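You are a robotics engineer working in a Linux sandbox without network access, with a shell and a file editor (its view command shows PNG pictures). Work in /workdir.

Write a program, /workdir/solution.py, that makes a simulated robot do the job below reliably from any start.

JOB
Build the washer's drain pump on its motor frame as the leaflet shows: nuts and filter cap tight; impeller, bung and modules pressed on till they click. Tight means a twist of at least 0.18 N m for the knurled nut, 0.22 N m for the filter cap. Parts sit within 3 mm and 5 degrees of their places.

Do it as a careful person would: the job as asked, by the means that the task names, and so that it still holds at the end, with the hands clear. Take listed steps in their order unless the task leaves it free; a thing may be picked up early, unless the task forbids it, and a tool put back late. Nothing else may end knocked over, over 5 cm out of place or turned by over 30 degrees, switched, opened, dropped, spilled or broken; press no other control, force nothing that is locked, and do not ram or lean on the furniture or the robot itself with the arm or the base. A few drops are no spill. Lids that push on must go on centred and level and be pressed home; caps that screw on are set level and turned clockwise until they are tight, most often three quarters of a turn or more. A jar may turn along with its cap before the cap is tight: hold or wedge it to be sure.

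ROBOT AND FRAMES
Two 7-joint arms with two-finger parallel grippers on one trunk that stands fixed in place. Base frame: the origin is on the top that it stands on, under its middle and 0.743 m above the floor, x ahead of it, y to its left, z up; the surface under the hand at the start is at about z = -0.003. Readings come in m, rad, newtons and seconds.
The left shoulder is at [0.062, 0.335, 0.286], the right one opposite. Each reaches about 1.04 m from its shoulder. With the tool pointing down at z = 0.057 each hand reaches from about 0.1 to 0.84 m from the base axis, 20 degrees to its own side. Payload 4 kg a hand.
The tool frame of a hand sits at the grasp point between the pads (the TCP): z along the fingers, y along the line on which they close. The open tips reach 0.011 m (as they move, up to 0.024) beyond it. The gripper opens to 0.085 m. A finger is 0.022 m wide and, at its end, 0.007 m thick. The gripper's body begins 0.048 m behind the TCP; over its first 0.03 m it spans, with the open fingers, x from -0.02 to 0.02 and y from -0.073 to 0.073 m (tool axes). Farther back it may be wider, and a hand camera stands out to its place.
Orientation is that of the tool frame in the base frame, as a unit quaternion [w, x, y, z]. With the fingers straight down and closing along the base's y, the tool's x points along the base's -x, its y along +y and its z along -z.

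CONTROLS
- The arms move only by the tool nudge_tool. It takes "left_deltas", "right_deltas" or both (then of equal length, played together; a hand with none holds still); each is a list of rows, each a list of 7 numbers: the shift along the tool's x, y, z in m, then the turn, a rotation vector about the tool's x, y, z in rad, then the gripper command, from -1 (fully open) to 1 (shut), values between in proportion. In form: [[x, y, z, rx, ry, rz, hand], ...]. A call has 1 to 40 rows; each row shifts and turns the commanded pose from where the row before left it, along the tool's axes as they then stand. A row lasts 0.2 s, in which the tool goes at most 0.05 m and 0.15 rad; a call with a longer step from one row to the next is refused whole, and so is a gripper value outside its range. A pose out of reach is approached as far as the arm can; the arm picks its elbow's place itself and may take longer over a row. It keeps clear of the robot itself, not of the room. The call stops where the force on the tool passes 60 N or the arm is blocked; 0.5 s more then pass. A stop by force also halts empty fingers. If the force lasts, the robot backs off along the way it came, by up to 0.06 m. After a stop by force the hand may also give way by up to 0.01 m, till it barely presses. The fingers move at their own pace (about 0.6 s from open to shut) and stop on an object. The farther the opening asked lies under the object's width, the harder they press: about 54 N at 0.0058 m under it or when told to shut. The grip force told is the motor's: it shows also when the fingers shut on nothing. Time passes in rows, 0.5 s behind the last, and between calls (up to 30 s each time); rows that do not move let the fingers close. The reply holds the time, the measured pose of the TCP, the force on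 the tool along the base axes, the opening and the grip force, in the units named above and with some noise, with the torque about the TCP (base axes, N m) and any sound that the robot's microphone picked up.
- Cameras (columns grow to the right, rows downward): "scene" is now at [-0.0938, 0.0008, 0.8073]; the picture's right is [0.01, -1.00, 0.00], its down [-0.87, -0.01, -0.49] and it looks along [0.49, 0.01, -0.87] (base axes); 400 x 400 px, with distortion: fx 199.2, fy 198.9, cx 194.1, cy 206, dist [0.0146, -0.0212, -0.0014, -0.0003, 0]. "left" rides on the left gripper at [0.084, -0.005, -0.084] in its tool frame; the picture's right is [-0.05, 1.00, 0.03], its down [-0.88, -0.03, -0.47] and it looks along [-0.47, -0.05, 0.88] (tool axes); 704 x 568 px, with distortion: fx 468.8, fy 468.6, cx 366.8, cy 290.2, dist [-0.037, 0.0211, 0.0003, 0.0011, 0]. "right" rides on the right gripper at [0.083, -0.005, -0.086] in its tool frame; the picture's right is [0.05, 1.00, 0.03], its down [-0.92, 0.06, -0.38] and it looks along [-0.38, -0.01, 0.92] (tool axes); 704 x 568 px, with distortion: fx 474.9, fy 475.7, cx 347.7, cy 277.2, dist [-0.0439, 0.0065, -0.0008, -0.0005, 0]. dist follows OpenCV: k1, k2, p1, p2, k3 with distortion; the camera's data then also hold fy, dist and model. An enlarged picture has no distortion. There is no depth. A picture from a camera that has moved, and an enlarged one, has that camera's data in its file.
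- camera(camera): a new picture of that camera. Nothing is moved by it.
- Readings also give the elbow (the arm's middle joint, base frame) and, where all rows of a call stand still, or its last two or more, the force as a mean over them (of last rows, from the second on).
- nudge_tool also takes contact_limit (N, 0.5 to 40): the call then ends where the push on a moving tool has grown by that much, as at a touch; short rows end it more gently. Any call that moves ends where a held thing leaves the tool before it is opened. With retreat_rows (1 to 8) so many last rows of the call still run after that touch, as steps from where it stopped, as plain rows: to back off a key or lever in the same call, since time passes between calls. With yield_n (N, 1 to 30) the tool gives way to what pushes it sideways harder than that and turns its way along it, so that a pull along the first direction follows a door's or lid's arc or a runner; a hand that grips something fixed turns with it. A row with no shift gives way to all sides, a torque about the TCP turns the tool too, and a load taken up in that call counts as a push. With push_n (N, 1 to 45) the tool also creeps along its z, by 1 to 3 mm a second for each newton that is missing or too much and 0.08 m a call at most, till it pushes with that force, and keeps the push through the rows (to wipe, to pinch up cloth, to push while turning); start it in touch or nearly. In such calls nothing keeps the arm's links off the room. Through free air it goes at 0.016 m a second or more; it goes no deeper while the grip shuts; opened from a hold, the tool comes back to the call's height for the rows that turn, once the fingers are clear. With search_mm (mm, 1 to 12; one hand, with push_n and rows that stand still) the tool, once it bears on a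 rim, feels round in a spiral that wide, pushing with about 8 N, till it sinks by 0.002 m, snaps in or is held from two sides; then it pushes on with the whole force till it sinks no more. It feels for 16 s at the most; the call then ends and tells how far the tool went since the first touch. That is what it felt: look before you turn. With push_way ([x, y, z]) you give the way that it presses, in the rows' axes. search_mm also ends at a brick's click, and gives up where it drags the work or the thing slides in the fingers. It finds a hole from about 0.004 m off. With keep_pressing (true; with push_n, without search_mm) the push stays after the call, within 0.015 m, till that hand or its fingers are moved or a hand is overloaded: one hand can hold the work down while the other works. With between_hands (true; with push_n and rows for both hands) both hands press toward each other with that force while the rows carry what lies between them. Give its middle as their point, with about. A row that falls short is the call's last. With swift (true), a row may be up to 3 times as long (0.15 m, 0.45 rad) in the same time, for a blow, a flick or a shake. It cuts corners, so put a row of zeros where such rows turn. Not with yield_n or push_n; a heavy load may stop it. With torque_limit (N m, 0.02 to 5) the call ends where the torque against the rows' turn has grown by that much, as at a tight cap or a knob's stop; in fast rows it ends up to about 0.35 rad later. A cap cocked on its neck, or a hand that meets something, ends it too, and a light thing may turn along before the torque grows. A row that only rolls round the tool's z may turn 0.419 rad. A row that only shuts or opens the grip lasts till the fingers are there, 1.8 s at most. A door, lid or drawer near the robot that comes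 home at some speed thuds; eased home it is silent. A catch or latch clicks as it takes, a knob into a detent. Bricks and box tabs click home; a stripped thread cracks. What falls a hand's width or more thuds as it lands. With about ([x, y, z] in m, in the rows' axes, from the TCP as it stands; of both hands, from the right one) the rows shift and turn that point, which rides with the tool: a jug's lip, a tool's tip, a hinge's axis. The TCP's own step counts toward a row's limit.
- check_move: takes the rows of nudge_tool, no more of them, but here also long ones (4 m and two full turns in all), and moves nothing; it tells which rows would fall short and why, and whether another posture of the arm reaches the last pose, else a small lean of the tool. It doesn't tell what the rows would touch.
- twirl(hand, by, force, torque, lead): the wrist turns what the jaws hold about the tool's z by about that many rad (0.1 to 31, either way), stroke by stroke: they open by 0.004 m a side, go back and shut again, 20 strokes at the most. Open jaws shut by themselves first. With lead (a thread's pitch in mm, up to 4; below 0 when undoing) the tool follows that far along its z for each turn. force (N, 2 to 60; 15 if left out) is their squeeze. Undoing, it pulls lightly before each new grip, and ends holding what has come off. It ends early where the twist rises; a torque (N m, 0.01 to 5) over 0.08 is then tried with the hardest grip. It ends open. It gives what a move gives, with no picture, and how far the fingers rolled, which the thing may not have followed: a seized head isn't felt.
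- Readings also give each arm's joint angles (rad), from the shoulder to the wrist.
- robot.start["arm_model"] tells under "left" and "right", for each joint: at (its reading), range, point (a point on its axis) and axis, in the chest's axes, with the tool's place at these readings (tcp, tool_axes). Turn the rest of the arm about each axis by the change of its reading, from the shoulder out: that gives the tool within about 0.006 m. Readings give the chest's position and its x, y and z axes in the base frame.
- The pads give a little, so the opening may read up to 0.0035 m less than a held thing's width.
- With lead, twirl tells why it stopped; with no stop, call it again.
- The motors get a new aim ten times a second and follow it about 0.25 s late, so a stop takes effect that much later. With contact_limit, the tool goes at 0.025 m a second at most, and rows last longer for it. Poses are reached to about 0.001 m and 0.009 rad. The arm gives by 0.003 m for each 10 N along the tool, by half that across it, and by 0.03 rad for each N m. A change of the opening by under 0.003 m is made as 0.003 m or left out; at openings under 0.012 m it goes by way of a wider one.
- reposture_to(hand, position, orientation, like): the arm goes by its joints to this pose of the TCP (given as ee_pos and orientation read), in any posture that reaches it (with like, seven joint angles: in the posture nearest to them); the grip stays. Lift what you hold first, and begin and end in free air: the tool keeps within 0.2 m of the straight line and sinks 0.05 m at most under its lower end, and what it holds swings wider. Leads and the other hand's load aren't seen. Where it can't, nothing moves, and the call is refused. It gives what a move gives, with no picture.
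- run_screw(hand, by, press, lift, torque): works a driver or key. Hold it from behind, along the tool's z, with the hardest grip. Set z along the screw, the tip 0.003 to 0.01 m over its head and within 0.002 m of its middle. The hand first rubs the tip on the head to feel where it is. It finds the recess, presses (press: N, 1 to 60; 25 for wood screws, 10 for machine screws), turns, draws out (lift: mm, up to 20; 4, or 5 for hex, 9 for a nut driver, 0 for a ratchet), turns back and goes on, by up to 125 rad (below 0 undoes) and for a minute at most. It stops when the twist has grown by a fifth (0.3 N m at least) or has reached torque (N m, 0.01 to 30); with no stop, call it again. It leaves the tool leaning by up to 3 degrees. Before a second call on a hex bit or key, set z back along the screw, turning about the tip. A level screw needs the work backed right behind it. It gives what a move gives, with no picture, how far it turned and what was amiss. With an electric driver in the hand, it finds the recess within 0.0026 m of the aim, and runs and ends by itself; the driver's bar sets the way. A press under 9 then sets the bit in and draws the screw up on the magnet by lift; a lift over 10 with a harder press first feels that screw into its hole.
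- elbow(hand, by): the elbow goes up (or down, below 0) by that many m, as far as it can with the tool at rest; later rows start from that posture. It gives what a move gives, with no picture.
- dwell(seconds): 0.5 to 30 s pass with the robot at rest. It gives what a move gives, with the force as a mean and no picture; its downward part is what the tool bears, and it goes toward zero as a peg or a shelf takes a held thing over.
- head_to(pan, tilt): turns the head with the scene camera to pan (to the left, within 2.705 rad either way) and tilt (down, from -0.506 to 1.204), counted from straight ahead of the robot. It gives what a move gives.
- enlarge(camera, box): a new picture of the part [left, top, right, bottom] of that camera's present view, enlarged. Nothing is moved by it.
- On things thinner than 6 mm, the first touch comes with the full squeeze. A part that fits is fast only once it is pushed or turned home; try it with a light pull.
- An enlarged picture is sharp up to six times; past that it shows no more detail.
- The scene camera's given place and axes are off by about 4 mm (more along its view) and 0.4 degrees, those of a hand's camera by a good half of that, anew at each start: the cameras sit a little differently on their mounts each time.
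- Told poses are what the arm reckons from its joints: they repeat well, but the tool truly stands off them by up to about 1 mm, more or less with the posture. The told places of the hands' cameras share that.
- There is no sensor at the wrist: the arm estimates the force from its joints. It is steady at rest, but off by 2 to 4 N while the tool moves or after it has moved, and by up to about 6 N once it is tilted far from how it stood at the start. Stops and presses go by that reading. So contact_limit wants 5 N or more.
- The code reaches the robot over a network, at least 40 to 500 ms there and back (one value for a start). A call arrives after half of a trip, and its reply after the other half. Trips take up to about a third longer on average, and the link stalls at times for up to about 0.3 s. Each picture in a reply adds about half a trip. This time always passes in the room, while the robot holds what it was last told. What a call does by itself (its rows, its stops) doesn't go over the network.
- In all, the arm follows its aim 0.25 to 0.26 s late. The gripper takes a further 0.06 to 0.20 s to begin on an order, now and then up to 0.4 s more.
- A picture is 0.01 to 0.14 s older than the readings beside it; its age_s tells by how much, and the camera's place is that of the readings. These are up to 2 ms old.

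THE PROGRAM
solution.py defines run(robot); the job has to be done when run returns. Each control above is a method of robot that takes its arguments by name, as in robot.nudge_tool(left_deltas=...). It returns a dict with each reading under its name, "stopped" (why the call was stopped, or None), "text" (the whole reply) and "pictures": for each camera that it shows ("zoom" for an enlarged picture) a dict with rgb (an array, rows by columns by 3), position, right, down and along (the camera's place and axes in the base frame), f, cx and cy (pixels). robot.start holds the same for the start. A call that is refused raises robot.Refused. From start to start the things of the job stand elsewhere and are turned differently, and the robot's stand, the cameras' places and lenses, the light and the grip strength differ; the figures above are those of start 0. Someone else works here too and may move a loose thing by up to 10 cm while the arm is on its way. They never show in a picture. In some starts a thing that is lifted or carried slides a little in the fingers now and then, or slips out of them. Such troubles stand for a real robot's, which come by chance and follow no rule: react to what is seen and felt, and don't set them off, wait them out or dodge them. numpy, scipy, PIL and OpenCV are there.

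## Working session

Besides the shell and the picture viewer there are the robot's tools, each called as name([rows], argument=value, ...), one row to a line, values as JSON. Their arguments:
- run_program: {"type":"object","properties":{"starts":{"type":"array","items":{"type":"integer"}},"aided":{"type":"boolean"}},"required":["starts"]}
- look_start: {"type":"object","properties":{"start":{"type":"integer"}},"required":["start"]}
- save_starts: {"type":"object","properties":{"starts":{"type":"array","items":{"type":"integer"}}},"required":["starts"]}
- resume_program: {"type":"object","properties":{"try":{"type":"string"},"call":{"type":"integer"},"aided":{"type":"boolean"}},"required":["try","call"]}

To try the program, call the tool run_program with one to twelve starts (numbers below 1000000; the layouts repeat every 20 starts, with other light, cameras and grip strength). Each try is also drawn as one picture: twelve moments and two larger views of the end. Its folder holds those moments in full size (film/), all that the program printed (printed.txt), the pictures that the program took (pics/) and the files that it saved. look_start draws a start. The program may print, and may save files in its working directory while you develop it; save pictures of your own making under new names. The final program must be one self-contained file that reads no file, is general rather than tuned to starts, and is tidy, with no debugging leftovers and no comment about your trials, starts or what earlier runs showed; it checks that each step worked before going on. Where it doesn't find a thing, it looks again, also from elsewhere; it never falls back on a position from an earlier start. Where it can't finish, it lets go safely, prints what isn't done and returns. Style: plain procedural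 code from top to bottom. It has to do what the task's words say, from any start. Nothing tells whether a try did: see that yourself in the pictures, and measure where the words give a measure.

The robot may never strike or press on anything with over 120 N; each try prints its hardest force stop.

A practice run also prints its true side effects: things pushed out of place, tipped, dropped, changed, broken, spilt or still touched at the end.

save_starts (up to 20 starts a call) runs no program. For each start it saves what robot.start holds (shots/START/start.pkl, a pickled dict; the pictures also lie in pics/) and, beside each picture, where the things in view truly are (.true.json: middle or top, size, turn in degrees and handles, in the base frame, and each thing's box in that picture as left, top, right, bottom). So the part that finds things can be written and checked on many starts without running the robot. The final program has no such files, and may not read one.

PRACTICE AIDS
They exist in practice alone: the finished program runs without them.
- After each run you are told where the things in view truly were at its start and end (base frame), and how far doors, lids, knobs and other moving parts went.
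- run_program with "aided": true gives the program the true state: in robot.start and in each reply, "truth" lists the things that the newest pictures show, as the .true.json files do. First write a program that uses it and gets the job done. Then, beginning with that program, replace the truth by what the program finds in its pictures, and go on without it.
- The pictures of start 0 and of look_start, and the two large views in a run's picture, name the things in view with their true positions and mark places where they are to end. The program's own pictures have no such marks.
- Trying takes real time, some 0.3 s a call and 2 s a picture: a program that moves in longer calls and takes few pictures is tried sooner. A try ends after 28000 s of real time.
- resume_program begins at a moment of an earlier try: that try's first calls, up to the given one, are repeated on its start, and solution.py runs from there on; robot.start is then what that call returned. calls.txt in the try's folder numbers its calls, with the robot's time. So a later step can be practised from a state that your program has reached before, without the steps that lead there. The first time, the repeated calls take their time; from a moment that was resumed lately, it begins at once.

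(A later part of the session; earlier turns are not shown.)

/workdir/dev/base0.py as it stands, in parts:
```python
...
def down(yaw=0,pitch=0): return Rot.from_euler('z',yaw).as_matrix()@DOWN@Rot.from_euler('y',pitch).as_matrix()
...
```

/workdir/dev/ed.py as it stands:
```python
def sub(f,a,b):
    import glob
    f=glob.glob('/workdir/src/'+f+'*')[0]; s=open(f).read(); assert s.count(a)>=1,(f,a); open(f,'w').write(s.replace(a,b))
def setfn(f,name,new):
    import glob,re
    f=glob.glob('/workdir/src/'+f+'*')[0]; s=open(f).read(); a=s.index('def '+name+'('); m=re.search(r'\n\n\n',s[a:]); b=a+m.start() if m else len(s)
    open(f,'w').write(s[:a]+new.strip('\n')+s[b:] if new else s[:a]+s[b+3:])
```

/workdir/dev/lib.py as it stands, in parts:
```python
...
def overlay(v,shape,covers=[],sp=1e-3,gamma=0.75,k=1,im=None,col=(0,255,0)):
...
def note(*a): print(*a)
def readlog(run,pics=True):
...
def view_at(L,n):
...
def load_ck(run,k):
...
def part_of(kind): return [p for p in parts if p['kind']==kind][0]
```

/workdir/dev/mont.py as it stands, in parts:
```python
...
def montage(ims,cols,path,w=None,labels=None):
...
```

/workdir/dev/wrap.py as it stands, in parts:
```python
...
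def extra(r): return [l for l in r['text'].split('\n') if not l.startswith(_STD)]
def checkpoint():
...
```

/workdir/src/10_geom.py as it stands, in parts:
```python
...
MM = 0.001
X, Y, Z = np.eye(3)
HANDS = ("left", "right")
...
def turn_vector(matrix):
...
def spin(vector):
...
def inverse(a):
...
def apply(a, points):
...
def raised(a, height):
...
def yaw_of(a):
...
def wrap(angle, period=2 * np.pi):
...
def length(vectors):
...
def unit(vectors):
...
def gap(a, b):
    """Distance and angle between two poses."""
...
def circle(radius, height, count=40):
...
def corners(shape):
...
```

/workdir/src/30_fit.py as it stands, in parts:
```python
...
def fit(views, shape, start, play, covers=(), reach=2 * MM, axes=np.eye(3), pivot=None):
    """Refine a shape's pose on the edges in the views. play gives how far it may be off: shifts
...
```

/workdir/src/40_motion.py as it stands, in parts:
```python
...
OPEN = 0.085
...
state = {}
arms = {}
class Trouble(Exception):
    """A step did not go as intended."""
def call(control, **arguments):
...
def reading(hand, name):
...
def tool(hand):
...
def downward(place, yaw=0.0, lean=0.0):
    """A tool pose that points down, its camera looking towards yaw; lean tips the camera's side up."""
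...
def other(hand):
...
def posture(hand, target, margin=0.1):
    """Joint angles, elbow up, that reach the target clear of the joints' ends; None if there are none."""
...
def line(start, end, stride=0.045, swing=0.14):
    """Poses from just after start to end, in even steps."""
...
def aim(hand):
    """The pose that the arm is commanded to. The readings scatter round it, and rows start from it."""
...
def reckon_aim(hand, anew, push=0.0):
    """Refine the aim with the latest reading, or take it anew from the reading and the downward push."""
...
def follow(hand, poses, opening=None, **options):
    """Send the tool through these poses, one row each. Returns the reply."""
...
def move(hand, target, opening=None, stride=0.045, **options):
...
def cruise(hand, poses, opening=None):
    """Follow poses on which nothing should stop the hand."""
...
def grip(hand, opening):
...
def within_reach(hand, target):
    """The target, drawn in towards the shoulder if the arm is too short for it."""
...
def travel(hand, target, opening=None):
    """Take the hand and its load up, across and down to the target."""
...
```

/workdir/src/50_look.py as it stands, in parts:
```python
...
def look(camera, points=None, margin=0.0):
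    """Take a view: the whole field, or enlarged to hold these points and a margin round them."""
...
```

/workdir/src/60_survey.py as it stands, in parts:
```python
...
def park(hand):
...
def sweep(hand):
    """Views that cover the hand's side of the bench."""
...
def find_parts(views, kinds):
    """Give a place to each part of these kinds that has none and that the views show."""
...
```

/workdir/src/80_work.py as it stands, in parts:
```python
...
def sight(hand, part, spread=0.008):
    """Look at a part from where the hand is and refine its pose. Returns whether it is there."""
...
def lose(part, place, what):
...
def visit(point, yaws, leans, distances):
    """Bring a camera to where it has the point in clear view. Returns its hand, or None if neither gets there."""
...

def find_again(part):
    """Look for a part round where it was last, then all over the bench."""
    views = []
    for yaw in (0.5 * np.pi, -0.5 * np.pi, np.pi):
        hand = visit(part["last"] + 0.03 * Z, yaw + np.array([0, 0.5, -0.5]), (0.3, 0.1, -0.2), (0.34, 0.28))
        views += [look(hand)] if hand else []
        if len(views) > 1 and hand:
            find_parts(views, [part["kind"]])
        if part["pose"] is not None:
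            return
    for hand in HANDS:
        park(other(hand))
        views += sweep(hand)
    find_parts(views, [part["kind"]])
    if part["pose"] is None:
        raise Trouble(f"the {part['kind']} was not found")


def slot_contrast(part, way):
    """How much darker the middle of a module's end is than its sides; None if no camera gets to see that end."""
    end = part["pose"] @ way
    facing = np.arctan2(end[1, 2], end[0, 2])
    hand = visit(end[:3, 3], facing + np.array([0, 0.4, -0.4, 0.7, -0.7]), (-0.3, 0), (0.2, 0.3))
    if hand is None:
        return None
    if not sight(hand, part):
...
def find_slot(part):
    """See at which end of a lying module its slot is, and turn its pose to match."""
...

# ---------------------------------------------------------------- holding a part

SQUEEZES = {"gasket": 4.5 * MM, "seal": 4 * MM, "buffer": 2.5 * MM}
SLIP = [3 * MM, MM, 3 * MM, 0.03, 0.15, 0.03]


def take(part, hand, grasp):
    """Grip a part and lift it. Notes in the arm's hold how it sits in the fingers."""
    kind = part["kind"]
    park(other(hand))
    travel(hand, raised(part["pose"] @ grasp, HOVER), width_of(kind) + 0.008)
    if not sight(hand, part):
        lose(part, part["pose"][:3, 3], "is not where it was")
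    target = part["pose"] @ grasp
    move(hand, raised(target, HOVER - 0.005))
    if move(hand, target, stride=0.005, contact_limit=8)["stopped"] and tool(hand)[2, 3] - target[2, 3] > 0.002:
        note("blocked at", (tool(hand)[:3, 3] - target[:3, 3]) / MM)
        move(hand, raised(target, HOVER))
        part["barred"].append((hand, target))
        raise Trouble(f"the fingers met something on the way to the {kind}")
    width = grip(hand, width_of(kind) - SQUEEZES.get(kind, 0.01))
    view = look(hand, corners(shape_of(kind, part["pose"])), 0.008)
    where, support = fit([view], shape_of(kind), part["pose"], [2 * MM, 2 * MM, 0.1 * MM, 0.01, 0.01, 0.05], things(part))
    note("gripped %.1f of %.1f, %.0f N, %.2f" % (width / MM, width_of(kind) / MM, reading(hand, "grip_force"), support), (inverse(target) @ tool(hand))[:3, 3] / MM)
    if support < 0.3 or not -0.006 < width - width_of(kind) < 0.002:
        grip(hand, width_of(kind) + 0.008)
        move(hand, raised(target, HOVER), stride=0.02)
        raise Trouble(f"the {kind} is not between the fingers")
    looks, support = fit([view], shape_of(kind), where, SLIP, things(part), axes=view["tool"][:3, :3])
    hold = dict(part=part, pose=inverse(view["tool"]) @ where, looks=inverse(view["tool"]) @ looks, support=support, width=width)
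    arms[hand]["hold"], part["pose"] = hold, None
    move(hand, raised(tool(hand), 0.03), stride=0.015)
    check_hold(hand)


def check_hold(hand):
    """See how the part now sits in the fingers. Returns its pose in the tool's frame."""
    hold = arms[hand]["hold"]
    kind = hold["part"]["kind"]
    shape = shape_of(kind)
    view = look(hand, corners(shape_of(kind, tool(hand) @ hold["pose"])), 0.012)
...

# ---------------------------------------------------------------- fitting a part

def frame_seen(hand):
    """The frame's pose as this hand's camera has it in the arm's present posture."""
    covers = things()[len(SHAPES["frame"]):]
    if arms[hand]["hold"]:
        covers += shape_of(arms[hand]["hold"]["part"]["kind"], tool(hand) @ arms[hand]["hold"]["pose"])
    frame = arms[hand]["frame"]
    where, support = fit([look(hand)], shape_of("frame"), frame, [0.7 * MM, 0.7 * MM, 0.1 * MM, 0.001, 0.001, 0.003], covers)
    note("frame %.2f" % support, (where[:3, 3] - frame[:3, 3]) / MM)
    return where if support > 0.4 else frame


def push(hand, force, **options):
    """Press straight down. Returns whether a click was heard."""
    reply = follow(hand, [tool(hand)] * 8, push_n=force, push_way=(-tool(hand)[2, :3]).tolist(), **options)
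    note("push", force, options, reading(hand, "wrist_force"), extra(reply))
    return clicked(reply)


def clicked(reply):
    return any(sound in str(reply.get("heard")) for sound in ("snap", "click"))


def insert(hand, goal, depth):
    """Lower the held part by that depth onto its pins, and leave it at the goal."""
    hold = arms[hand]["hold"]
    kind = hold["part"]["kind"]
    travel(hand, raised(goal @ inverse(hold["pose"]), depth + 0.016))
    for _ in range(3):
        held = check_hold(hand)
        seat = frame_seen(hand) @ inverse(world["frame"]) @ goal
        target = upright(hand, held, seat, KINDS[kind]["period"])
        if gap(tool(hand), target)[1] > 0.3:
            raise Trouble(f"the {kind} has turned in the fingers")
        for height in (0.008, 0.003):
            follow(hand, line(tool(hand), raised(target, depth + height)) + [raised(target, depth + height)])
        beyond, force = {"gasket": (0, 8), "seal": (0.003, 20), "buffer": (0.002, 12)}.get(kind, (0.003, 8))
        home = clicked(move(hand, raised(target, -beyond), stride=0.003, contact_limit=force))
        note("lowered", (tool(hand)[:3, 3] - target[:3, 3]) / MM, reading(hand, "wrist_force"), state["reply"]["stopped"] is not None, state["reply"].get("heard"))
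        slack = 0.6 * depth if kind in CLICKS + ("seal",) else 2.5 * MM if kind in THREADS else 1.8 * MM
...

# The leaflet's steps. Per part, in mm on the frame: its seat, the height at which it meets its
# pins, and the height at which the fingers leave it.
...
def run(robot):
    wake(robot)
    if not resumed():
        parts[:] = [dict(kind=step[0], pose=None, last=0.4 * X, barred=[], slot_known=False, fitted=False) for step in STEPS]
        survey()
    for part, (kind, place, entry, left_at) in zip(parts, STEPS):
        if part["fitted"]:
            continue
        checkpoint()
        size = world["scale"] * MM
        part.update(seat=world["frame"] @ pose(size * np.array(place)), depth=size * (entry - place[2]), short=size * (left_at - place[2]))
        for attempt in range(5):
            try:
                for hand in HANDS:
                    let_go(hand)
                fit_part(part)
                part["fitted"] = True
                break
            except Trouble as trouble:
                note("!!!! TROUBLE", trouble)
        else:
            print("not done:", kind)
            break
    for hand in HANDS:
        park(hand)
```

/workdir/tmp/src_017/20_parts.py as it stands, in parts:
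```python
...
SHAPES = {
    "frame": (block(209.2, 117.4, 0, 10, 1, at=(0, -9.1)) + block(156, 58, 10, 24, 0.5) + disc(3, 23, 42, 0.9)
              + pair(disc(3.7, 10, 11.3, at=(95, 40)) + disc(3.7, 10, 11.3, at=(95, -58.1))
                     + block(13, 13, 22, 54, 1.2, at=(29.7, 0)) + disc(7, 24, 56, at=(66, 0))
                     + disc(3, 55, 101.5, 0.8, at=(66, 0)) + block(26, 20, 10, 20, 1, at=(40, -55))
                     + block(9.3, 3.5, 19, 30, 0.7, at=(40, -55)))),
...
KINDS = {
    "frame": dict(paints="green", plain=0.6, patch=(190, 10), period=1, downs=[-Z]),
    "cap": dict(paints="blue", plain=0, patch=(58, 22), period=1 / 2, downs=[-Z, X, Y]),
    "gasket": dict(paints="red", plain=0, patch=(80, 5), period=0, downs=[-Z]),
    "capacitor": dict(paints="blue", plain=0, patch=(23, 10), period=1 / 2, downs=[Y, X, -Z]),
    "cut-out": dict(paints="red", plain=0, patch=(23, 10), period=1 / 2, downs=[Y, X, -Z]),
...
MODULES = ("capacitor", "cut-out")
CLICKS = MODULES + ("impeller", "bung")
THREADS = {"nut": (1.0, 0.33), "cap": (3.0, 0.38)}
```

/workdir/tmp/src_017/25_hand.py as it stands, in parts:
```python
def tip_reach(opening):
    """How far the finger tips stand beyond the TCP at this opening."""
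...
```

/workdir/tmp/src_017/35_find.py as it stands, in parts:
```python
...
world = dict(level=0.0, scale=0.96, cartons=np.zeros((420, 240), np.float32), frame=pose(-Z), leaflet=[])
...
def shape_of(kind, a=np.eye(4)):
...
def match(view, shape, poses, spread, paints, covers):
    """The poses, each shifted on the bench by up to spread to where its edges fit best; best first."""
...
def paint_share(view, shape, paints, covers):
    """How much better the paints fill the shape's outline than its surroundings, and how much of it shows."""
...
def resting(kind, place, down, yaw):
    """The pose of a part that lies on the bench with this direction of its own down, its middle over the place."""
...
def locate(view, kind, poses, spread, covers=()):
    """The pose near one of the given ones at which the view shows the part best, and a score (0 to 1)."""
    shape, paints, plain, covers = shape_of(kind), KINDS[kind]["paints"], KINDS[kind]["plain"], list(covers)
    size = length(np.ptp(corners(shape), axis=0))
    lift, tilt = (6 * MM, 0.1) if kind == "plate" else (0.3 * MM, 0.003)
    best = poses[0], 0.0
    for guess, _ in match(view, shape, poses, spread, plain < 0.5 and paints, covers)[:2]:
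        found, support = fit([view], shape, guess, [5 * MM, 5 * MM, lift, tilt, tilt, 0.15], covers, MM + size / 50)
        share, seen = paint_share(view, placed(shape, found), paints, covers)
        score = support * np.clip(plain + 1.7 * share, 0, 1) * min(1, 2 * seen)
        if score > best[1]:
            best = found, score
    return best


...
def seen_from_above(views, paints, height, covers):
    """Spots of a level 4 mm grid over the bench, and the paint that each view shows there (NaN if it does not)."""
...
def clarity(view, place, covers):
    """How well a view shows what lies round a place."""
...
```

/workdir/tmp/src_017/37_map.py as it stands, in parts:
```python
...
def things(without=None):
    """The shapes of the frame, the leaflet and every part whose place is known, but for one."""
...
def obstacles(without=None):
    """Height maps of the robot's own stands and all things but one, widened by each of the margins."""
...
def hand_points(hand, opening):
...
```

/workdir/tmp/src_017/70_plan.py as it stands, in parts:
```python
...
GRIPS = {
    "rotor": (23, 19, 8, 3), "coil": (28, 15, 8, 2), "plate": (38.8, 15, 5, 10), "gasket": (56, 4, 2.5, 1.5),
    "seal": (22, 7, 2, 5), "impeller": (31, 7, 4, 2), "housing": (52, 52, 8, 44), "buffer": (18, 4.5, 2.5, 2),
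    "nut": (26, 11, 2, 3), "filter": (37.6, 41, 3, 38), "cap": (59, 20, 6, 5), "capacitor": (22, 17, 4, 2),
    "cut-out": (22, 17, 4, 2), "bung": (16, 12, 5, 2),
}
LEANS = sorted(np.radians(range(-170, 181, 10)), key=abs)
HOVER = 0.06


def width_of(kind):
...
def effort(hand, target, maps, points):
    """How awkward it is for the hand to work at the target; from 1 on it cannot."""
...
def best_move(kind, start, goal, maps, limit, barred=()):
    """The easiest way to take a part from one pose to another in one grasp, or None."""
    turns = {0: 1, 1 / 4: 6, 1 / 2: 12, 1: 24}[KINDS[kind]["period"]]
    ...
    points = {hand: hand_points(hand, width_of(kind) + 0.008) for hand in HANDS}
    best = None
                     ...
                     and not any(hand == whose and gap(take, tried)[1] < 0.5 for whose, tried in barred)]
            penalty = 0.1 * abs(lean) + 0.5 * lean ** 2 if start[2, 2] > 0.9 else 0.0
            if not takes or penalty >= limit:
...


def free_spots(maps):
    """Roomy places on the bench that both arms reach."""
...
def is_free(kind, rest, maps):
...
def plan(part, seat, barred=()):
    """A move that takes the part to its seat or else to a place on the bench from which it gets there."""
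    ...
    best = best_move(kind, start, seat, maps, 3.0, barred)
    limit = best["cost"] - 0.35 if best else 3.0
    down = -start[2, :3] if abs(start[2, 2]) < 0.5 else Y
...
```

```bash
cd /workdir && cat > tmp/p.py <<'EOF'
exec(open('/workdir/dev/ed.py').read())
s=open('/workdir/src/80_work.py').read()
a=s.index('# ---------------------------------------------------------------- holding a part')
open('/workdir/src/80_track.py','w').write(s[:a])
import os; os.remove('/workdir/src/80_work.py')
open('/workdir/src/85_hold.py','w').write('''# ---------------------------------------------------------------- holding a part
# An arm's hold has the part, its pose in the tool's frame, and how it looked when it was gripped.

SQUEEZES = {"gasket": 6 * MM, "seal": 3.5 * MM, "buffer": 3 * MM}


def closed_on(kind):
    return width_of(kind) - SQUEEZES.get(kind, 0.01)


def take(part, hand, grasp):
    """Grip a part and lift it."""
    kind, opening = part["kind"], width_of(part["kind"]) + 0.008
    park(other(hand))
    travel(hand, raised(part["pose"] @ grasp, HOVER), opening)
    if not sight(hand, part):
        lose(part, part["pose"][:3, 3], "is not where it was")
    target = part["pose"] @ grasp
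    move(hand, raised(target, HOVER - 0.005))
    if move(hand, target, stride=0.005, contact_limit=8)["stopped"] and tool(hand)[2, 3] - target[2, 3] > 0.002:
        note("blocked at", (tool(hand)[:3, 3] - target[:3, 3]) / MM)
        move(hand, raised(target, HOVER))
        part["barred"].append((hand, target))
        raise Trouble(f"the fingers met something on the way to the {kind}")
    if kind == "gasket":
        # This soft ring holds only if the tips reach right down, so they feel for what it lies on.
        move(hand, raised(target, -0.01), stride=0.002, contact_limit=6)
        move(hand, raised(target, tool(hand)[2, 3] - target[2, 3] + tip_reach(closed_on(kind)) - tip_reach(opening) + 0.5 * MM))
    width = grip(hand, closed_on(kind))
    view = look(hand, corners(shape_of(kind, part["pose"])), 0.012)
    where, support = fit([view], shape_of(kind), part["pose"], [2 * MM, 2 * MM, 0.03 * MM, 0.002, 0.002, 0.05], things(part))
    note("gripped %.1f of %.1f, %.0f N, %.2f" % (width / MM, width_of(kind) / MM, reading(hand, "grip_force"), support), (inverse(target) @ tool(hand))[:3, 3] / MM, (inverse(target) @ (where - part["pose"]))[:3, 3] / MM)
    if support < 0.3 and kind != "gasket" or not -0.008 < width - width_of(kind) < 0.002:
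        grip(hand, opening)
        move(hand, raised(target, HOVER), stride=0.02)
        raise Trouble(f"the {kind} is not between the fingers")
    looks, support = fit([view], shape_of(kind), where, [MM] * 3 + [0.02] * 3, things(part), 0.6 * MM)
    arms[hand]["hold"] = dict(part=part, width=width, support=support, looks=inverse(view["tool"]) @ looks,
                              pose=inverse(view["tool"]) @ (part["pose"] if kind == "gasket" else where))
    part["pose"] = None
    move(hand, raised(aim(hand), 0.04), stride=0.008)
    check_hold(hand)


def slip_seen(view, hold):
    """How a held part has moved in the tool's frame since it was gripped; None if it is gone."""
    shape, covers = shape_of(hold["part"]["kind"]), things()
    before = view["tool"] @ hold["looks"]
    if hold["part"]["kind"] == "gasket":
        share, _ = paint_share(view, shape_of("gasket", view["tool"] @ hold["pose"]), "red", covers)
        note("gasket share %.2f" % share)
        return np.eye(4) if share > 0.25 else None
    _, kept = fit([view], shape, before, [0.05 * MM] * 3 + [0.002] * 3, covers, 0.4 * MM)
    note("kept %.2f/%.2f" % (kept, hold["support"]))
    if kept > 0.85 * hold["support"]:
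        return np.eye(4)
    pinch = view["tool"] @ pose((tip_reach(hold["width"]) - 0.004) * Z)
    across = unit(pinch[:3, 1] * [1, 1, 0])
    fits = [fit([view], shape, raised(pinch @ spin(tilt * Y) @ inverse(pinch) @ before, shift),
                [0.1 * MM, 0.3 * MM, 3 * MM, 0.01, 0.15, 0.01], covers, axes=np.c_[np.cross(across, Z), across, Z],
                pivot=(inverse(before) @ pinch)[:3, 3])
            for tilt in (0, -0.2, 0.2, -0.45, 0.45, -0.8, 0.8) for shift in (0, -0.004, -0.009, 0.004, 0.009)]
    where, support = max(fits, key=lambda entry: entry[1] - np.dot(gap(entry[0], before), (8, 0.2)))
    note("slip %.2f" % support, (inverse(view["tool"]) @ where - hold["looks"])[:3, 3] / MM, np.degrees(turn_vector(inverse(view["tool"]) @ where @ inverse(hold["looks"]))))
    if max(support, kept) < 0.5 * hold["support"]:
        return None
    return inverse(view["tool"]) @ where @ inverse(hold["looks"]) if support > kept + 0.1 else np.eye(4)


def check_hold(hand):
    """See how the part now sits in the fingers. Returns its pose in the tool's frame."""
    hold = arms[hand]["hold"]
    slip = slip_seen(look(hand, corners(shape_of(hold["part"]["kind"], tool(hand) @ hold["pose"])), 0.012), hold)
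    if slip is None or reading(hand, "grip_width") < hold["width"] - 0.005:
        release(hand, None)
        lose(hold["part"], np.r_[tool(hand)[:2, 3], world["level"]], "slipped out of the fingers")
    hold.update(pose=slip @ hold["pose"], looks=slip @ hold["looks"])
    return hold["pose"]


def release(hand, where):
    """Take the push off, open the fingers and draw them up from the part, which stays at that pose."""
    part = arms[hand]["hold"]["part"]
    if tool(hand)[2, 3] - aim(hand)[2, 3] > MM:
        move(hand, tool(hand))
    # The gasket clings to the pads; stretched round the collar, it stays behind as they rise.
    grip(hand, width_of(part["kind"]) + (0.026 if part["kind"] == "gasket" else 0.008))
    arms[hand]["hold"], part["pose"] = None, where
    clear = raised(aim(hand), 0.02)
    cruise(hand, line(aim(hand), clear, 0.004) + line(clear, within_reach(hand, raised(aim(hand), HOVER)), 0.02))


def set_down(hand, goal):
    """Put the held part on the bench."""
    travel(hand, raised(goal @ inverse(arms[hand]["hold"]["pose"]), 0.025))
    move(hand, raised(goal @ inverse(check_hold(hand)), 0.015))
    move(hand, raised(aim(hand), -0.019), stride=0.003, contact_limit=6)
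    release(hand, goal)


def let_go(hand):
    """Put down on a free spot whatever the hand still holds."""
    if not arms[hand]["hold"]:
        return
    held, maps, kind = check_hold(hand), obstacles(), arms[hand]["hold"]["part"]["kind"]
    points = hand_points(hand, width_of(kind) + 0.008)
    downs = [-Z, Y, -Y] if Y.tolist() in np.array(KINDS[kind]["downs"]).tolist() else [-Z]
    rests = [resting(kind, spot, down, yaw) for spot in free_spots(maps) for down in downs for yaw in np.arange(12) * np.pi / 6]
    set_down(hand, min(rests, key=lambda rest: effort(hand, rest @ inverse(held), maps, points)
                       - 0.4 * rest[2, 2] + 9 * (not is_free(kind, rest, maps))))


''')
b=s.index("# The leaflet's steps.")
open('/workdir/src/90_fit.py','w').write('''# ---------------------------------------------------------------- fitting a part

def frame_shift(hand):
    """How the frame stands off its mapped pose for this hand's camera in the arm's present posture."""
    covers = things()[len(SHAPES["frame"]):]
    if arms[hand]["hold"]:
        covers += shape_of(arms[hand]["hold"]["part"]["kind"], tool(hand) @ arms[hand]["hold"]["pose"])
    frame = arms[hand]["frame"]
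    where, support = fit([look(hand)], shape_of("frame"), frame, [0.7 * MM, 0.7 * MM, 0.1 * MM, 0.001, 0.001, 0.003], covers)
    note("frame %.2f" % support, (where[:3, 3] - frame[:3, 3]) / MM)
    return (where if support > 0.4 else frame) @ inverse(world["frame"])


def clicked(reply):
    return any(sound in str(reply.get("heard")) for sound in ("snap", "click"))


def push(hand, force, **options):
    """Press straight down. Returns whether a click was heard."""
    reply = follow(hand, [aim(hand)] * 8, push_n=force, push_way=(-aim(hand)[2, :3]).tolist(), **options)
    note("push", force, options, reading(hand, "wrist_force"), extra(reply))
    return clicked(reply)


def upright(hand, held, goal, period):
    """The tool's pose that brings the held part to the goal with the least turn that its symmetry allows."""
    twist = yaw_of(inverse(goal) @ tool(hand) @ held)
    return goal @ spin((twist - (wrap(twist, 2 * np.pi * period) if period else 0)) * Z) @ inverse(held)


def lower(hand, target, depth):
    """Lower the held part by that depth onto its pins, feeling for them if need be. Returns whether it is home."""
    kind = arms[hand]["hold"]["part"]["kind"]
    seat = target @ arms[hand]["hold"]["pose"]
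    slack = 0.6 * depth if kind in CLICKS + ("seal",) else 2.5 * MM if kind in THREADS else 1.8 * MM
    beyond = 0 if kind == "gasket" else 0.003
    move(hand, raised(target, depth + 0.008))
    move(hand, raised(target, depth + 0.003))
    if kind in ("seal", "buffer"):
        # These rings slide in the light grip, so they are looked at once they are on the tip.
        move(hand, raised(target, depth - 0.006), stride=0.002, contact_limit=12)
        note("tip", (tool(hand)[:3, 3] - target[:3, 3] - depth * Z) / MM, reading(hand, "wrist_force"))
        if gap(tool(hand) @ check_hold(hand), seat)[1] > 0.15:
            return False
    home = clicked(move(hand, raised(target, -beyond), stride=0.003, contact_limit=20 if kind in SQUEEZES else 8))
    note("lowered", (tool(hand)[:3, 3] - target[:3, 3]) / MM, reading(hand, "wrist_force"), state["reply"]["stopped"] is not None, state["reply"].get("heard"))
    if tool(hand)[2, 3] - target[2, 3] > slack:
        home = push(hand, 12, search_mm=3)
        note("searched", (tool(hand)[:3, 3] - target[:3, 3]) / MM)
    miss = inverse(seat) @ tool(hand) @ check_hold(hand)
    if miss[2, 3] > slack or length(miss[:2, 3]) > 0.004:
        return False
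    return home or kind not in CLICKS or any(push(hand, force) for force in (18, 32, 45))


def insert(hand, goal, depth):
    """Take the held part over its pins and leave it at the goal, that depth under their tips."""
    kind = arms[hand]["hold"]["part"]["kind"]
    travel(hand, raised(goal @ inverse(arms[hand]["hold"]["pose"]), depth + 0.016))
    for _ in range(3):
        held = check_hold(hand)
        target = upright(hand, held, frame_shift(hand) @ goal, KINDS[kind]["period"])
        if gap(tool(hand), target)[1] > 0.3:
            raise Trouble(f"the {kind} has turned in the fingers")
        if lower(hand, target, depth):
            note("end", (tool(hand)[:3, 3] - target[:3, 3]) / MM)
            return release(hand, target @ held)
        move(hand, raised(tool(hand), target[2, 3] + depth + 0.014 - tool(hand)[2, 3]), stride=0.008)
    raise Trouble(f"the {kind} does not go on")


def stand_over(part, height, opening, leans=(0,)):
    """Bring a hand over a part on its pins. Returns it and its pose with the tips' low edge at that height."""
    maps, options = obstacles(part), []
    targets = [downward(apply(part["seat"], height * Z), yaw, lean) @ pose((0.011 * np.sign(lean), 0, -tip_reach(opening)))
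               for yaw in np.arange(24) * np.pi / 12 for lean in leans]
    for hand in HANDS:
        points = hand_points(hand, opening + 0.008)
        options += [(effort(hand, raised(target, 0.005), maps, points) + np.dot(gap(tool(hand), target), (0.3, 0.005)),
                     hand, target) for target in targets]
    _, hand, target = min(options, key=lambda option: option[0])
    park(other(hand))
    travel(hand, raised(target, 0.04), min(opening + 0.03, OPEN))
    return hand, frame_shift(hand) @ target


def press_seal(part):
    """Push the seal down the shaft. The hand leans so that an edge of each tip reaches into the collar."""
    opening = 13.5 * MM * world["scale"]
    hand, target = stand_over(part, 11 * MM * world["scale"], opening, (0.45, -0.45))
    follow(hand, [raised(target, 0.03)] * 4, opening)
    move(hand, raised(target, -0.008), stride=0.003, contact_limit=25)
    note("pressed", (tool(hand)[:3, 3] - target[:3, 3]) / MM, reading(hand, "wrist_force"), state["reply"].get("heard"))
    if tool(hand)[2, 3] - target[2, 3] > 1.5 * MM:
        push(hand, 45)
        note("pushed", (tool(hand)[:3, 3] - target[:3, 3]) / MM)
    move(hand, raised(target, 0.025), stride=0.005)
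    move(hand, raised(target, HOVER), 0.06)
    return hand


def centre_gasket(part):
    """Nudge a gasket that lies askew on the collar from all sides, so that it drops round it."""
    hand, target = stand_over(part, 2 * MM, width_of("gasket"))
    way = -np.sign(reading(hand, "joint angles")[6] * (arms[hand]["model"]["axis"][6] @ arms[hand]["model"]["tool_axes"][2]))
    for angle in way * np.array([0, 1, 2, 0.5]):
        turned = target @ spin(angle * Z)
        move(hand, raised(turned, 0.05), width_of("gasket") + 0.024)
        move(hand, turned, stride=0.005, contact_limit=8)
        grip(hand, width_of("gasket") - MM)
        grip(hand, width_of("gasket") + 0.024)
        move(hand, raised(turned, 0.05), stride=0.006)
    return hand


def screw_tight(part):
    """Turn a nut or the cap, which rests on its thread, until it is tight."""
    kind = part["kind"]
    pitch, torque = THREADS[kind]
    height = part["pose"][2, 3] - part["seat"][2, 3] + (GRIPS[kind][1] - GRIPS[kind][2]) * MM * world["scale"]
    hand, target = stand_over(part, height, width_of(kind))
    follow(hand, [raised(target, 0.03)] * 3, width_of(kind) + 0.008)
    stopped = move(hand, target, stride=0.004, contact_limit=8)["stopped"]
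    for _ in range(6):
        if not stopped:
            stopped = call("twirl", hand=hand, by=25, force=30, torque=torque, lead=pitch)["stopped"]
            note("twirl", (tool(hand)[:3, 3] - target[:3, 3]) / MM, extra(state["reply"]))
    reckon_aim(hand, True)
    grip(hand, width_of(kind) + 0.012)
    move(hand, raised(aim(hand), HOVER), stride=0.015)
    if "rose to the torque" not in str(stopped):
        raise Trouble(f"the {kind} did not come tight")
    return hand


def height_seen(hand, part):
    """How high over its seat the hand's camera shows the part on its pins; infinite if it does not."""
    kind, seat = part["kind"], frame_shift(hand) @ part["seat"]
    poses = [raised(seat, height) @ spin(yaw * Z) for height in np.arange(0, part["depth"] + 0.004, 0.004)
             for yaw in (np.arange(0, np.pi, 0.2) if kind == "cap" else [0])]
    view = look(hand, corners(shape_of(kind, poses[0]) + shape_of(kind, poses[-1])), 0.008)
    where, score = locate(view, kind, poses, 0.003, things(part))
    ray = where[:3, 3] - view["eye"][:3, 3]
    miss = where[:3, 3] - seat[:3, 3]
    miss -= ray * (miss[:2] @ ray[:2]) / (ray[:2] @ ray[:2] + 0.01 * ray @ ray)
    note("pic seat", kind, "%.2f" % score, miss / MM)
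    return miss[2] if score > 0.45 and length(miss[:2]) < 0.003 else np.inf


def check_seat(hand, part):
    """See, from more sides if in doubt, how high over its seat the part is, and note its pose."""
    height = height_seen(hand, part) if hand else np.inf
    for side in (0.5, -0.5, 1):
        if height > SEATED:
            hand = visit(apply(part["seat"], corners(shape_of(part["kind"]))[:, 2].max() * Z),
                         side * np.pi + np.array([0, 0.5, -0.5]), (0, 0.2), (0.17, 0.22))
            height = min(height, height_seen(hand, part) if hand else np.inf)
    part["pose"] = part["seat"] if height <= SEATED else raised(part["seat"], height) if height < 1 else None
    return height


def bring(part):
    """Take a part from wherever it lies and put it on its pins. Returns the hand that did."""
    kind = part["kind"]
    for _ in range(4):
        if kind in MODULES and not part["slot_known"] and abs(part["pose"][2, 2]) < 0.5:
            find_slot(part)
        step = plan(part, raised(part["seat"], part["short"]), part["barred"])
        note("== plan", kind, step["hand"], "%.2f" % step["cost"], "lean %.0f" % np.degrees(np.arcsin((part["pose"] @ step["grasp"])[2, 0])), "halfway" * ("halfway" in step))
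        take(part, step["hand"], step["grasp"])
        part["barred"] = []
        if "halfway" not in step:
            insert(step["hand"], step["goal"], part["depth"] - part["short"])
            return step["hand"]
        set_down(step["hand"], step["goal"])
    raise Trouble(f"no grasp takes the {kind} to its seat")


def fit_part(part):
    """Fit a part, going on from wherever it is now, and check that it sits."""
    kind, seat, hand = part["kind"], part["seat"], None
    if part["pose"] is None:
        find_again(part)
    if kind not in ("gasket", "seal", "nut", "cap") or length((part["pose"] - seat)[:2, 3]) > 0.003:
        hand = bring(part)
    elif kind == "gasket":
        hand = centre_gasket(part)
    if kind in THREADS:
        hand = screw_tight(part)
    elif kind == "seal":
        hand = press_seal(part)
    if check_seat(hand, part) > SEATED:
        part["last"] = seat[:3, 3]
        raise Trouble(f"the {kind} is not in its seat")


'''+s[b:])
sub('70','HOVER = 0.06\n','HOVER = 0.06\nSEATED = 0.0028\n')
sub('70','penalty = 0.1 * abs(lean) + 0.5 * lean ** 2 if','penalty = (0.1 + (kind == "gasket")) * abs(lean) + 0.5 * lean ** 2 if')
sub('70','limit = best["cost"] - 0.35 if best else 3.0','limit = best["cost"] - (0.9 if kind == "gasket" else 0.35) if best else 3.0')
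sub('35','(0.3 * MM, 0.003)','(0.05 * MM, 0.002)')
sub('90','''        checkpoint()
        size''','''        for hand in HANDS:
            if "aim" not in arms[hand]: reckon_aim(hand, True)
        checkpoint()
        size''')
EOF
python tmp/p.py && ./mk 10 017_start0/ck04.pkl
```

```text
(no output)
```

resume_program(try="017_start0", call=227)

```text
start 0: the program ran to its end; ended at 663 s after 230 calls; force stops 0; side effects: none; picture: runs/020_start0/film.png
truly, at the start (base frame, m): magnet rotor middle [0.548, 0.143, 0.029], turned -99.0 degrees; copper coil middle [0.515, -0.181, 0.011], turned 139.0 degrees; copper coil middle [0.634, -0.453, 0.011], turned 159.0 degrees; bearing plate middle [0.255, 0.31, 0.008], turned -103.0 degrees; shaft seal middle [0.437, -0.479, 0.003], turned -131.0 degrees; housing gasket middle [0.351, 0.165, 0.001]; pump housing middle [0.342, -0.029, 0.028], turned -139.0 degrees; rubber buffer middle [0.442, 0.163, 0.002], turned 29.0 degrees; lint filter middle [0.35, -0.299, 0.019], turned 68.0 degrees; impeller middle [0.353, -0.165, 0.004], turned 74.0 degrees; knurled nut middle [0.204, 0.179, 0.005], turned -17.0 degrees; knurled nut middle [0.548, -0.154, 0.005], turned 23.0 degrees; filter cap middle [0.433, -0.202, 0.018], turned -67.0 degrees; drain bung middle [0.376, 0.076, 0.006], turned 44.0 degrees; cut-out module middle [0.434, -0.27, 0.005], turned -12.0 degrees; capacitor module middle [0.352, -0.216, 0.005], turned 132.0 degrees
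truly, at the end (base frame, m): bearing plate middle [0.484, -0.044, 0.063], turned -89.0 degrees; shaft seal middle [0.437, -0.479, 0.003], turned -131.0 degrees; housing gasket middle [0.473, -0.053, 0.072]; pump housing middle [0.342, -0.029, 0.028], turned -139.0 degrees; rubber buffer middle [0.296, -0.331, 0.002], turned -78.0 degrees; lint filter middle [0.35, -0.299, 0.019], turned 68.0 degrees; knurled nut middle [0.204, 0.179, 0.005], turned -17.0 degrees; filter cap middle [0.433, -0.202, 0.018], turned -67.0 degrees; cut-out module middle [0.434, -0.27, 0.005], turned -12.0 degrees; capacitor module middle [0.352, -0.216, 0.005], turned 132.0 degrees; drive belt pack middle [0.372, -0.59, 0.026], turned -90.0 degrees; drain hose pack middle [0.357, 0.5, 0.026], turned -87.0 degrees; wall bracket pack middle [0.351, 0.91, 0.072], turned -172.0 degrees
not done: gasket
```

```bash
cd /workdir; ./res 020_start0 266 | grep -v frame
```

```text
[227] == plan gasket left 0.00 lean -0 
[233] sight gasket left 0.99 [-0.27 0.21 0.] [0.03 0.04 -0.39]
[239] gripped 49.9 of 55.4, 0 N, 0.35 [0.32 0.45 -0.01] [0.66 0.68 0.]
[241] gasket share 0.84
[246] gasket share 0.83
[250] lowered [-0.22 -0.18 0.08] [-0.2 1.3 1.6] False None
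[251] gasket share 0.41
[251] end [-0.22 -0.18 0.08]
[255] pic seat gasket 0.00 [-2.52 -3.6 -4.57]
[261] pic seat gasket 0.06 [-3.37 -0.6 -7.97]
[265] pic seat gasket 0.08 [-1.14 -0.43 26.8]
[269] pic seat gasket 0.22 [-0.02 -6.89 30.33]
[269] !!!! TROUBLE the gasket is not in its seat
[316] !!!! TROUBLE the gasket was not found
[363] !!!! TROUBLE the gasket was not found
[410] !!!! TROUBLE the gasket was not found
[457] !!!! TROUBLE the gasket was not found
ok
```

```bash
cd /workdir && python dev/show.py 020_start0 400 239 241 246 251 255 261 265 269 && echo ok
```

```text
ok
```

View /workdir/tmp/a.png

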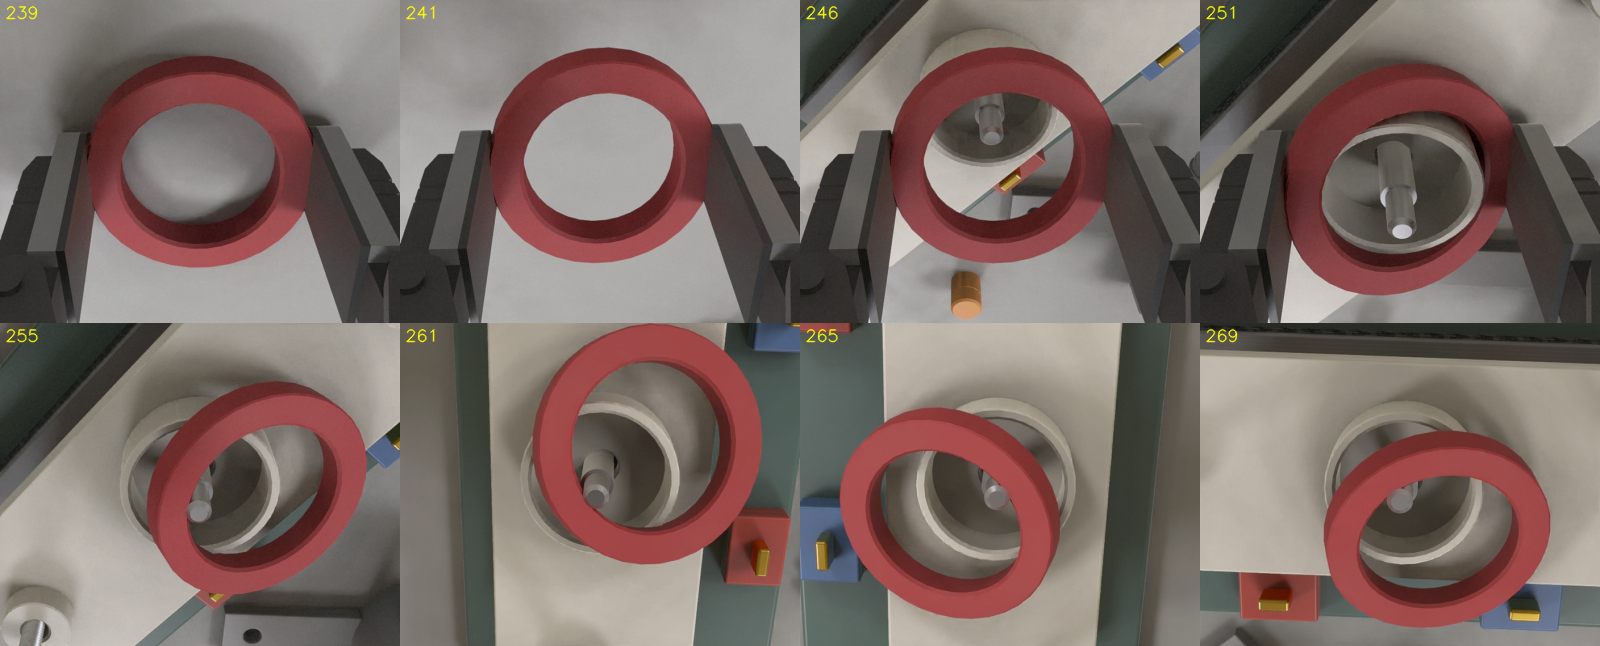

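```bash
cd /workdir && cat > tmp/p.py <<'EOF'
exec(open('/workdir/dev/ed.py').read())
setfn('35','locate','''
def likeness(view, kind, where, support, covers):
    """How well the view shows the part at a pose at which that share of its outline was met (0 to 1)."""
    share, seen = paint_share(view, shape_of(kind, where), KINDS[kind]["paints"], covers)
    return support * np.clip(KINDS[kind]["plain"] + 1.7 * share, 0, 1) * min(1, 2 * seen)


def locate(view, kind, poses, spread, covers=()):
    """The pose near one of the given ones at which the view shows the part best, and a score (0 to 1)."""
    shape, paints, plain, covers = shape_of(kind), KINDS[kind]["paints"], KINDS[kind]["plain"], list(covers)
    size = length(np.ptp(corners(shape), axis=0))
    lift, tilt = (6 * MM, 0.1) if kind == "plate" else (0.05 * MM, 0.002)
    found = []
    for guess, _ in match(view, shape, poses, spread, plain < 0.5 and paints, covers)[:2]:
        where, support = fit([view], shape, guess, [5 * MM, 5 * MM, lift, tilt, tilt, 0.15], covers, MM + size / 50)
        found.append((where, likeness(view, kind, where, support, covers)))
    return max(found, key=lambda entry: entry[1])
''')
s=open('/workdir/src/35_find.py').read().rstrip('\n')
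open('/workdir/src/35_find.py','w').write(s+'''


def likely_points(views, kind, count):
    """Points at any height at which several views show a patch of the part's paint and size; likeliest first."""
    width, points, merits = min(KINDS[kind]["patch"][0], 56), [], []
    for height in np.arange(0.005, 0.17, 0.005):
        spots, layers = seen_from_above(views, KINDS[kind]["paints"], height, [])
        narrow, wide = (ndimage.gaussian_filter(np.nan_to_num(layers), (0, blur, blur)) for blur in (width / 12, width / 4))
        merit = np.where(np.isfinite(layers), narrow - wide, 1).min(0)
        merits.append(merit * (np.isfinite(layers).sum(0) > 1) * (world["cartons"] < 0.04))
        points.append(spots)
    merits = np.array(merits)
    peaks = (merits == ndimage.maximum_filter(merits, (7, 5, 5))) & (merits > 0.02)
    return np.array(points)[peaks][np.argsort(-merits[peaks])[:count]]


def search_askew(views, kind, covers):
    """The best pose and score for a part that may lie on or against something, any way up."""
    shape, best = shape_of(kind), (None, 0.0)
    middle, size = corners(shape)[:, 2].max() / 2 * Z, length(np.ptp(corners(shape), axis=0))
    ways = [spin(tilt * axis) @ spin(yaw * Z) @ pose(-middle) for tilt in np.linspace(0, np.pi, 8)
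            for axis in circle(1, 0, 1 + int(14 * np.sin(tilt))) for yaw in np.arange(0, 6 * KINDS[kind]["period"] + 0.1, 0.39)]
    for point in likely_points(views, kind, 8):
        clear = sorted(views, key=lambda view: -clarity(view, point, covers))[:3]
        for where, _ in match(clear[0], shape, [pose(point) @ way for way in ways], 0.003 + size / 8,
                              KINDS[kind]["paints"], covers)[:5]:
            for reach in (2 * MM + size / 25, MM + size / 50):
                where, support = fit(clear, shape, where, [8 * MM] * 3 + [0.3] * 3, covers, reach)
            scores = sorted(likeness(view, kind, where, support, covers) for view in clear)
            best = max(best, (where, np.mean(scores[-2:]) + 0.02 * where[2, 2]), key=lambda entry: entry[1])
        if best[1] > 0.7:
            break
    return best


''')
setfn('80','find_again','''
def find_again(part):
    """Look for a part round where it was last, then all over the bench, then on the frame."""
    views = []
    for place, distances in ((part["last"], (0.34, 0.28)), (None, None), (apply(world["frame"], 0.05 * Z), (0.26, 0.3))):
        if place is None:
            for hand in HANDS:
                park(other(hand))
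                views += sweep(hand)
            find_parts(views, [part["kind"]])
        else:
            views = []
            for yaw in (0.5 * np.pi, -0.5 * np.pi, np.pi):
                hand = part["pose"] is None and visit(place + 0.03 * Z, yaw + np.array([0, 0.5, -0.5]), (0.1, 0.3, -0.2), distances)
                views += [look(hand)] if hand else []
                if len(views) > 1 and hand:
                    find_parts(views, [part["kind"]])
            if part["pose"] is None and len(views) > 1:
                where, score = search_askew(views, part["kind"], things())
                note("askew", score, where is None or (inverse(world["frame"]) @ where)[:3, 2:].T * [[1], [1000]])
                part["pose"] = where if score > 0.5 else None
        if part["pose"] is not None:
            return
    raise Trouble(f"the {part['kind']} was not found")
''')
setfn('90','centre_gasket','')
sub('90','''    elif kind == "gasket":
        hand = centre_gasket(part)
''','')
sub('90','("gasket", "seal", "nut", "cap")','("seal", "nut", "cap")')
sub('90','''    beyond = 0 if kind == "gasket" else 0.003
''','')
sub('90','raised(target, -beyond)','raised(target, -0.003)')
sub('90','''    if kind in ("seal", "buffer"):
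''','''    if kind == "gasket":
        # On the collar's rim the grip eases, so that the ring gets round, and small circles work it down.
        move(hand, raised(target, depth - 0.003))
        grip(hand, width_of(kind) - 2.5 * MM)
        circles = np.tile(circle(2.5 * MM, 0, 9), (4, 1)) + np.linspace(depth - 0.004, MM, 36)[:, None] * Z
        cruise(hand, [pose(offset) @ target for offset in circles] + [target])
        look(hand, corners(shape_of(kind, seat)), 0.012); note("pic down")
        return True
    if kind in ("seal", "buffer"):
''')
EOF
python tmp/p.py; cat > dev/t12.py <<'EOF'
exec(open('/workdir/dev/lib.py').read())
run='020_start0'; L=readlog(run); off=load_ck(run,4); p=part_of('gasket'); p['pose']=None
ns=[n for n in range(270-off,285-off) if L[n][0]=='enlarge'][:3]; views=[view_at(L,n) for n in ns]
t=time.time(); print(apply(inverse(world['frame']),likely_points(views,'gasket',8))[:4]/MM,time.time()-t)
ims=[]
for kind in ('gasket','bung','nut','impeller'):
    for q in parts:
        if q['kind']==kind: q['pose']=None
    t=time.time(); wh,sc=search_askew(views,kind,things()); print(kind,sc,wh[:3,2:].T,time.time()-t)
    if kind=='gasket': ims+=[overlay(v,shape_of(kind,wh),sp=0.002) for v in views]
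montage(ims,3,'/workdir/tmp/a.png',530)
EOF
python dev/t12.py && ./mk 10 017_start0/ck04.pkl && echo ok
```

```text
[[  6.916 -15.784  65.   ]
 [  6.981 -11.784  95.   ]
 [  6.916 -15.784  25.   ]
 [-37.661 -51.066   5.   ]] 1.9277033805847168
gasket 0.9517099736073235 [[ 0.132  0.094  0.987]
 [ 0.471 -0.053  0.064]] 5.834806442260742
bung 1.01149756645208 [[ 0.053 -0.055  0.997]
 [ 0.374  0.078 -0.007]] 3.023301362991333
nut 1.0084502827390036 [[-0.131  0.264  0.956]
 [ 0.55  -0.159 -0.01 ]] 4.195141077041626
impeller 0.8520333592503894 [[ 0.009  0.003  1.   ]
 [ 0.348 -0.168 -0.014]] 11.206793308258057
ok
```

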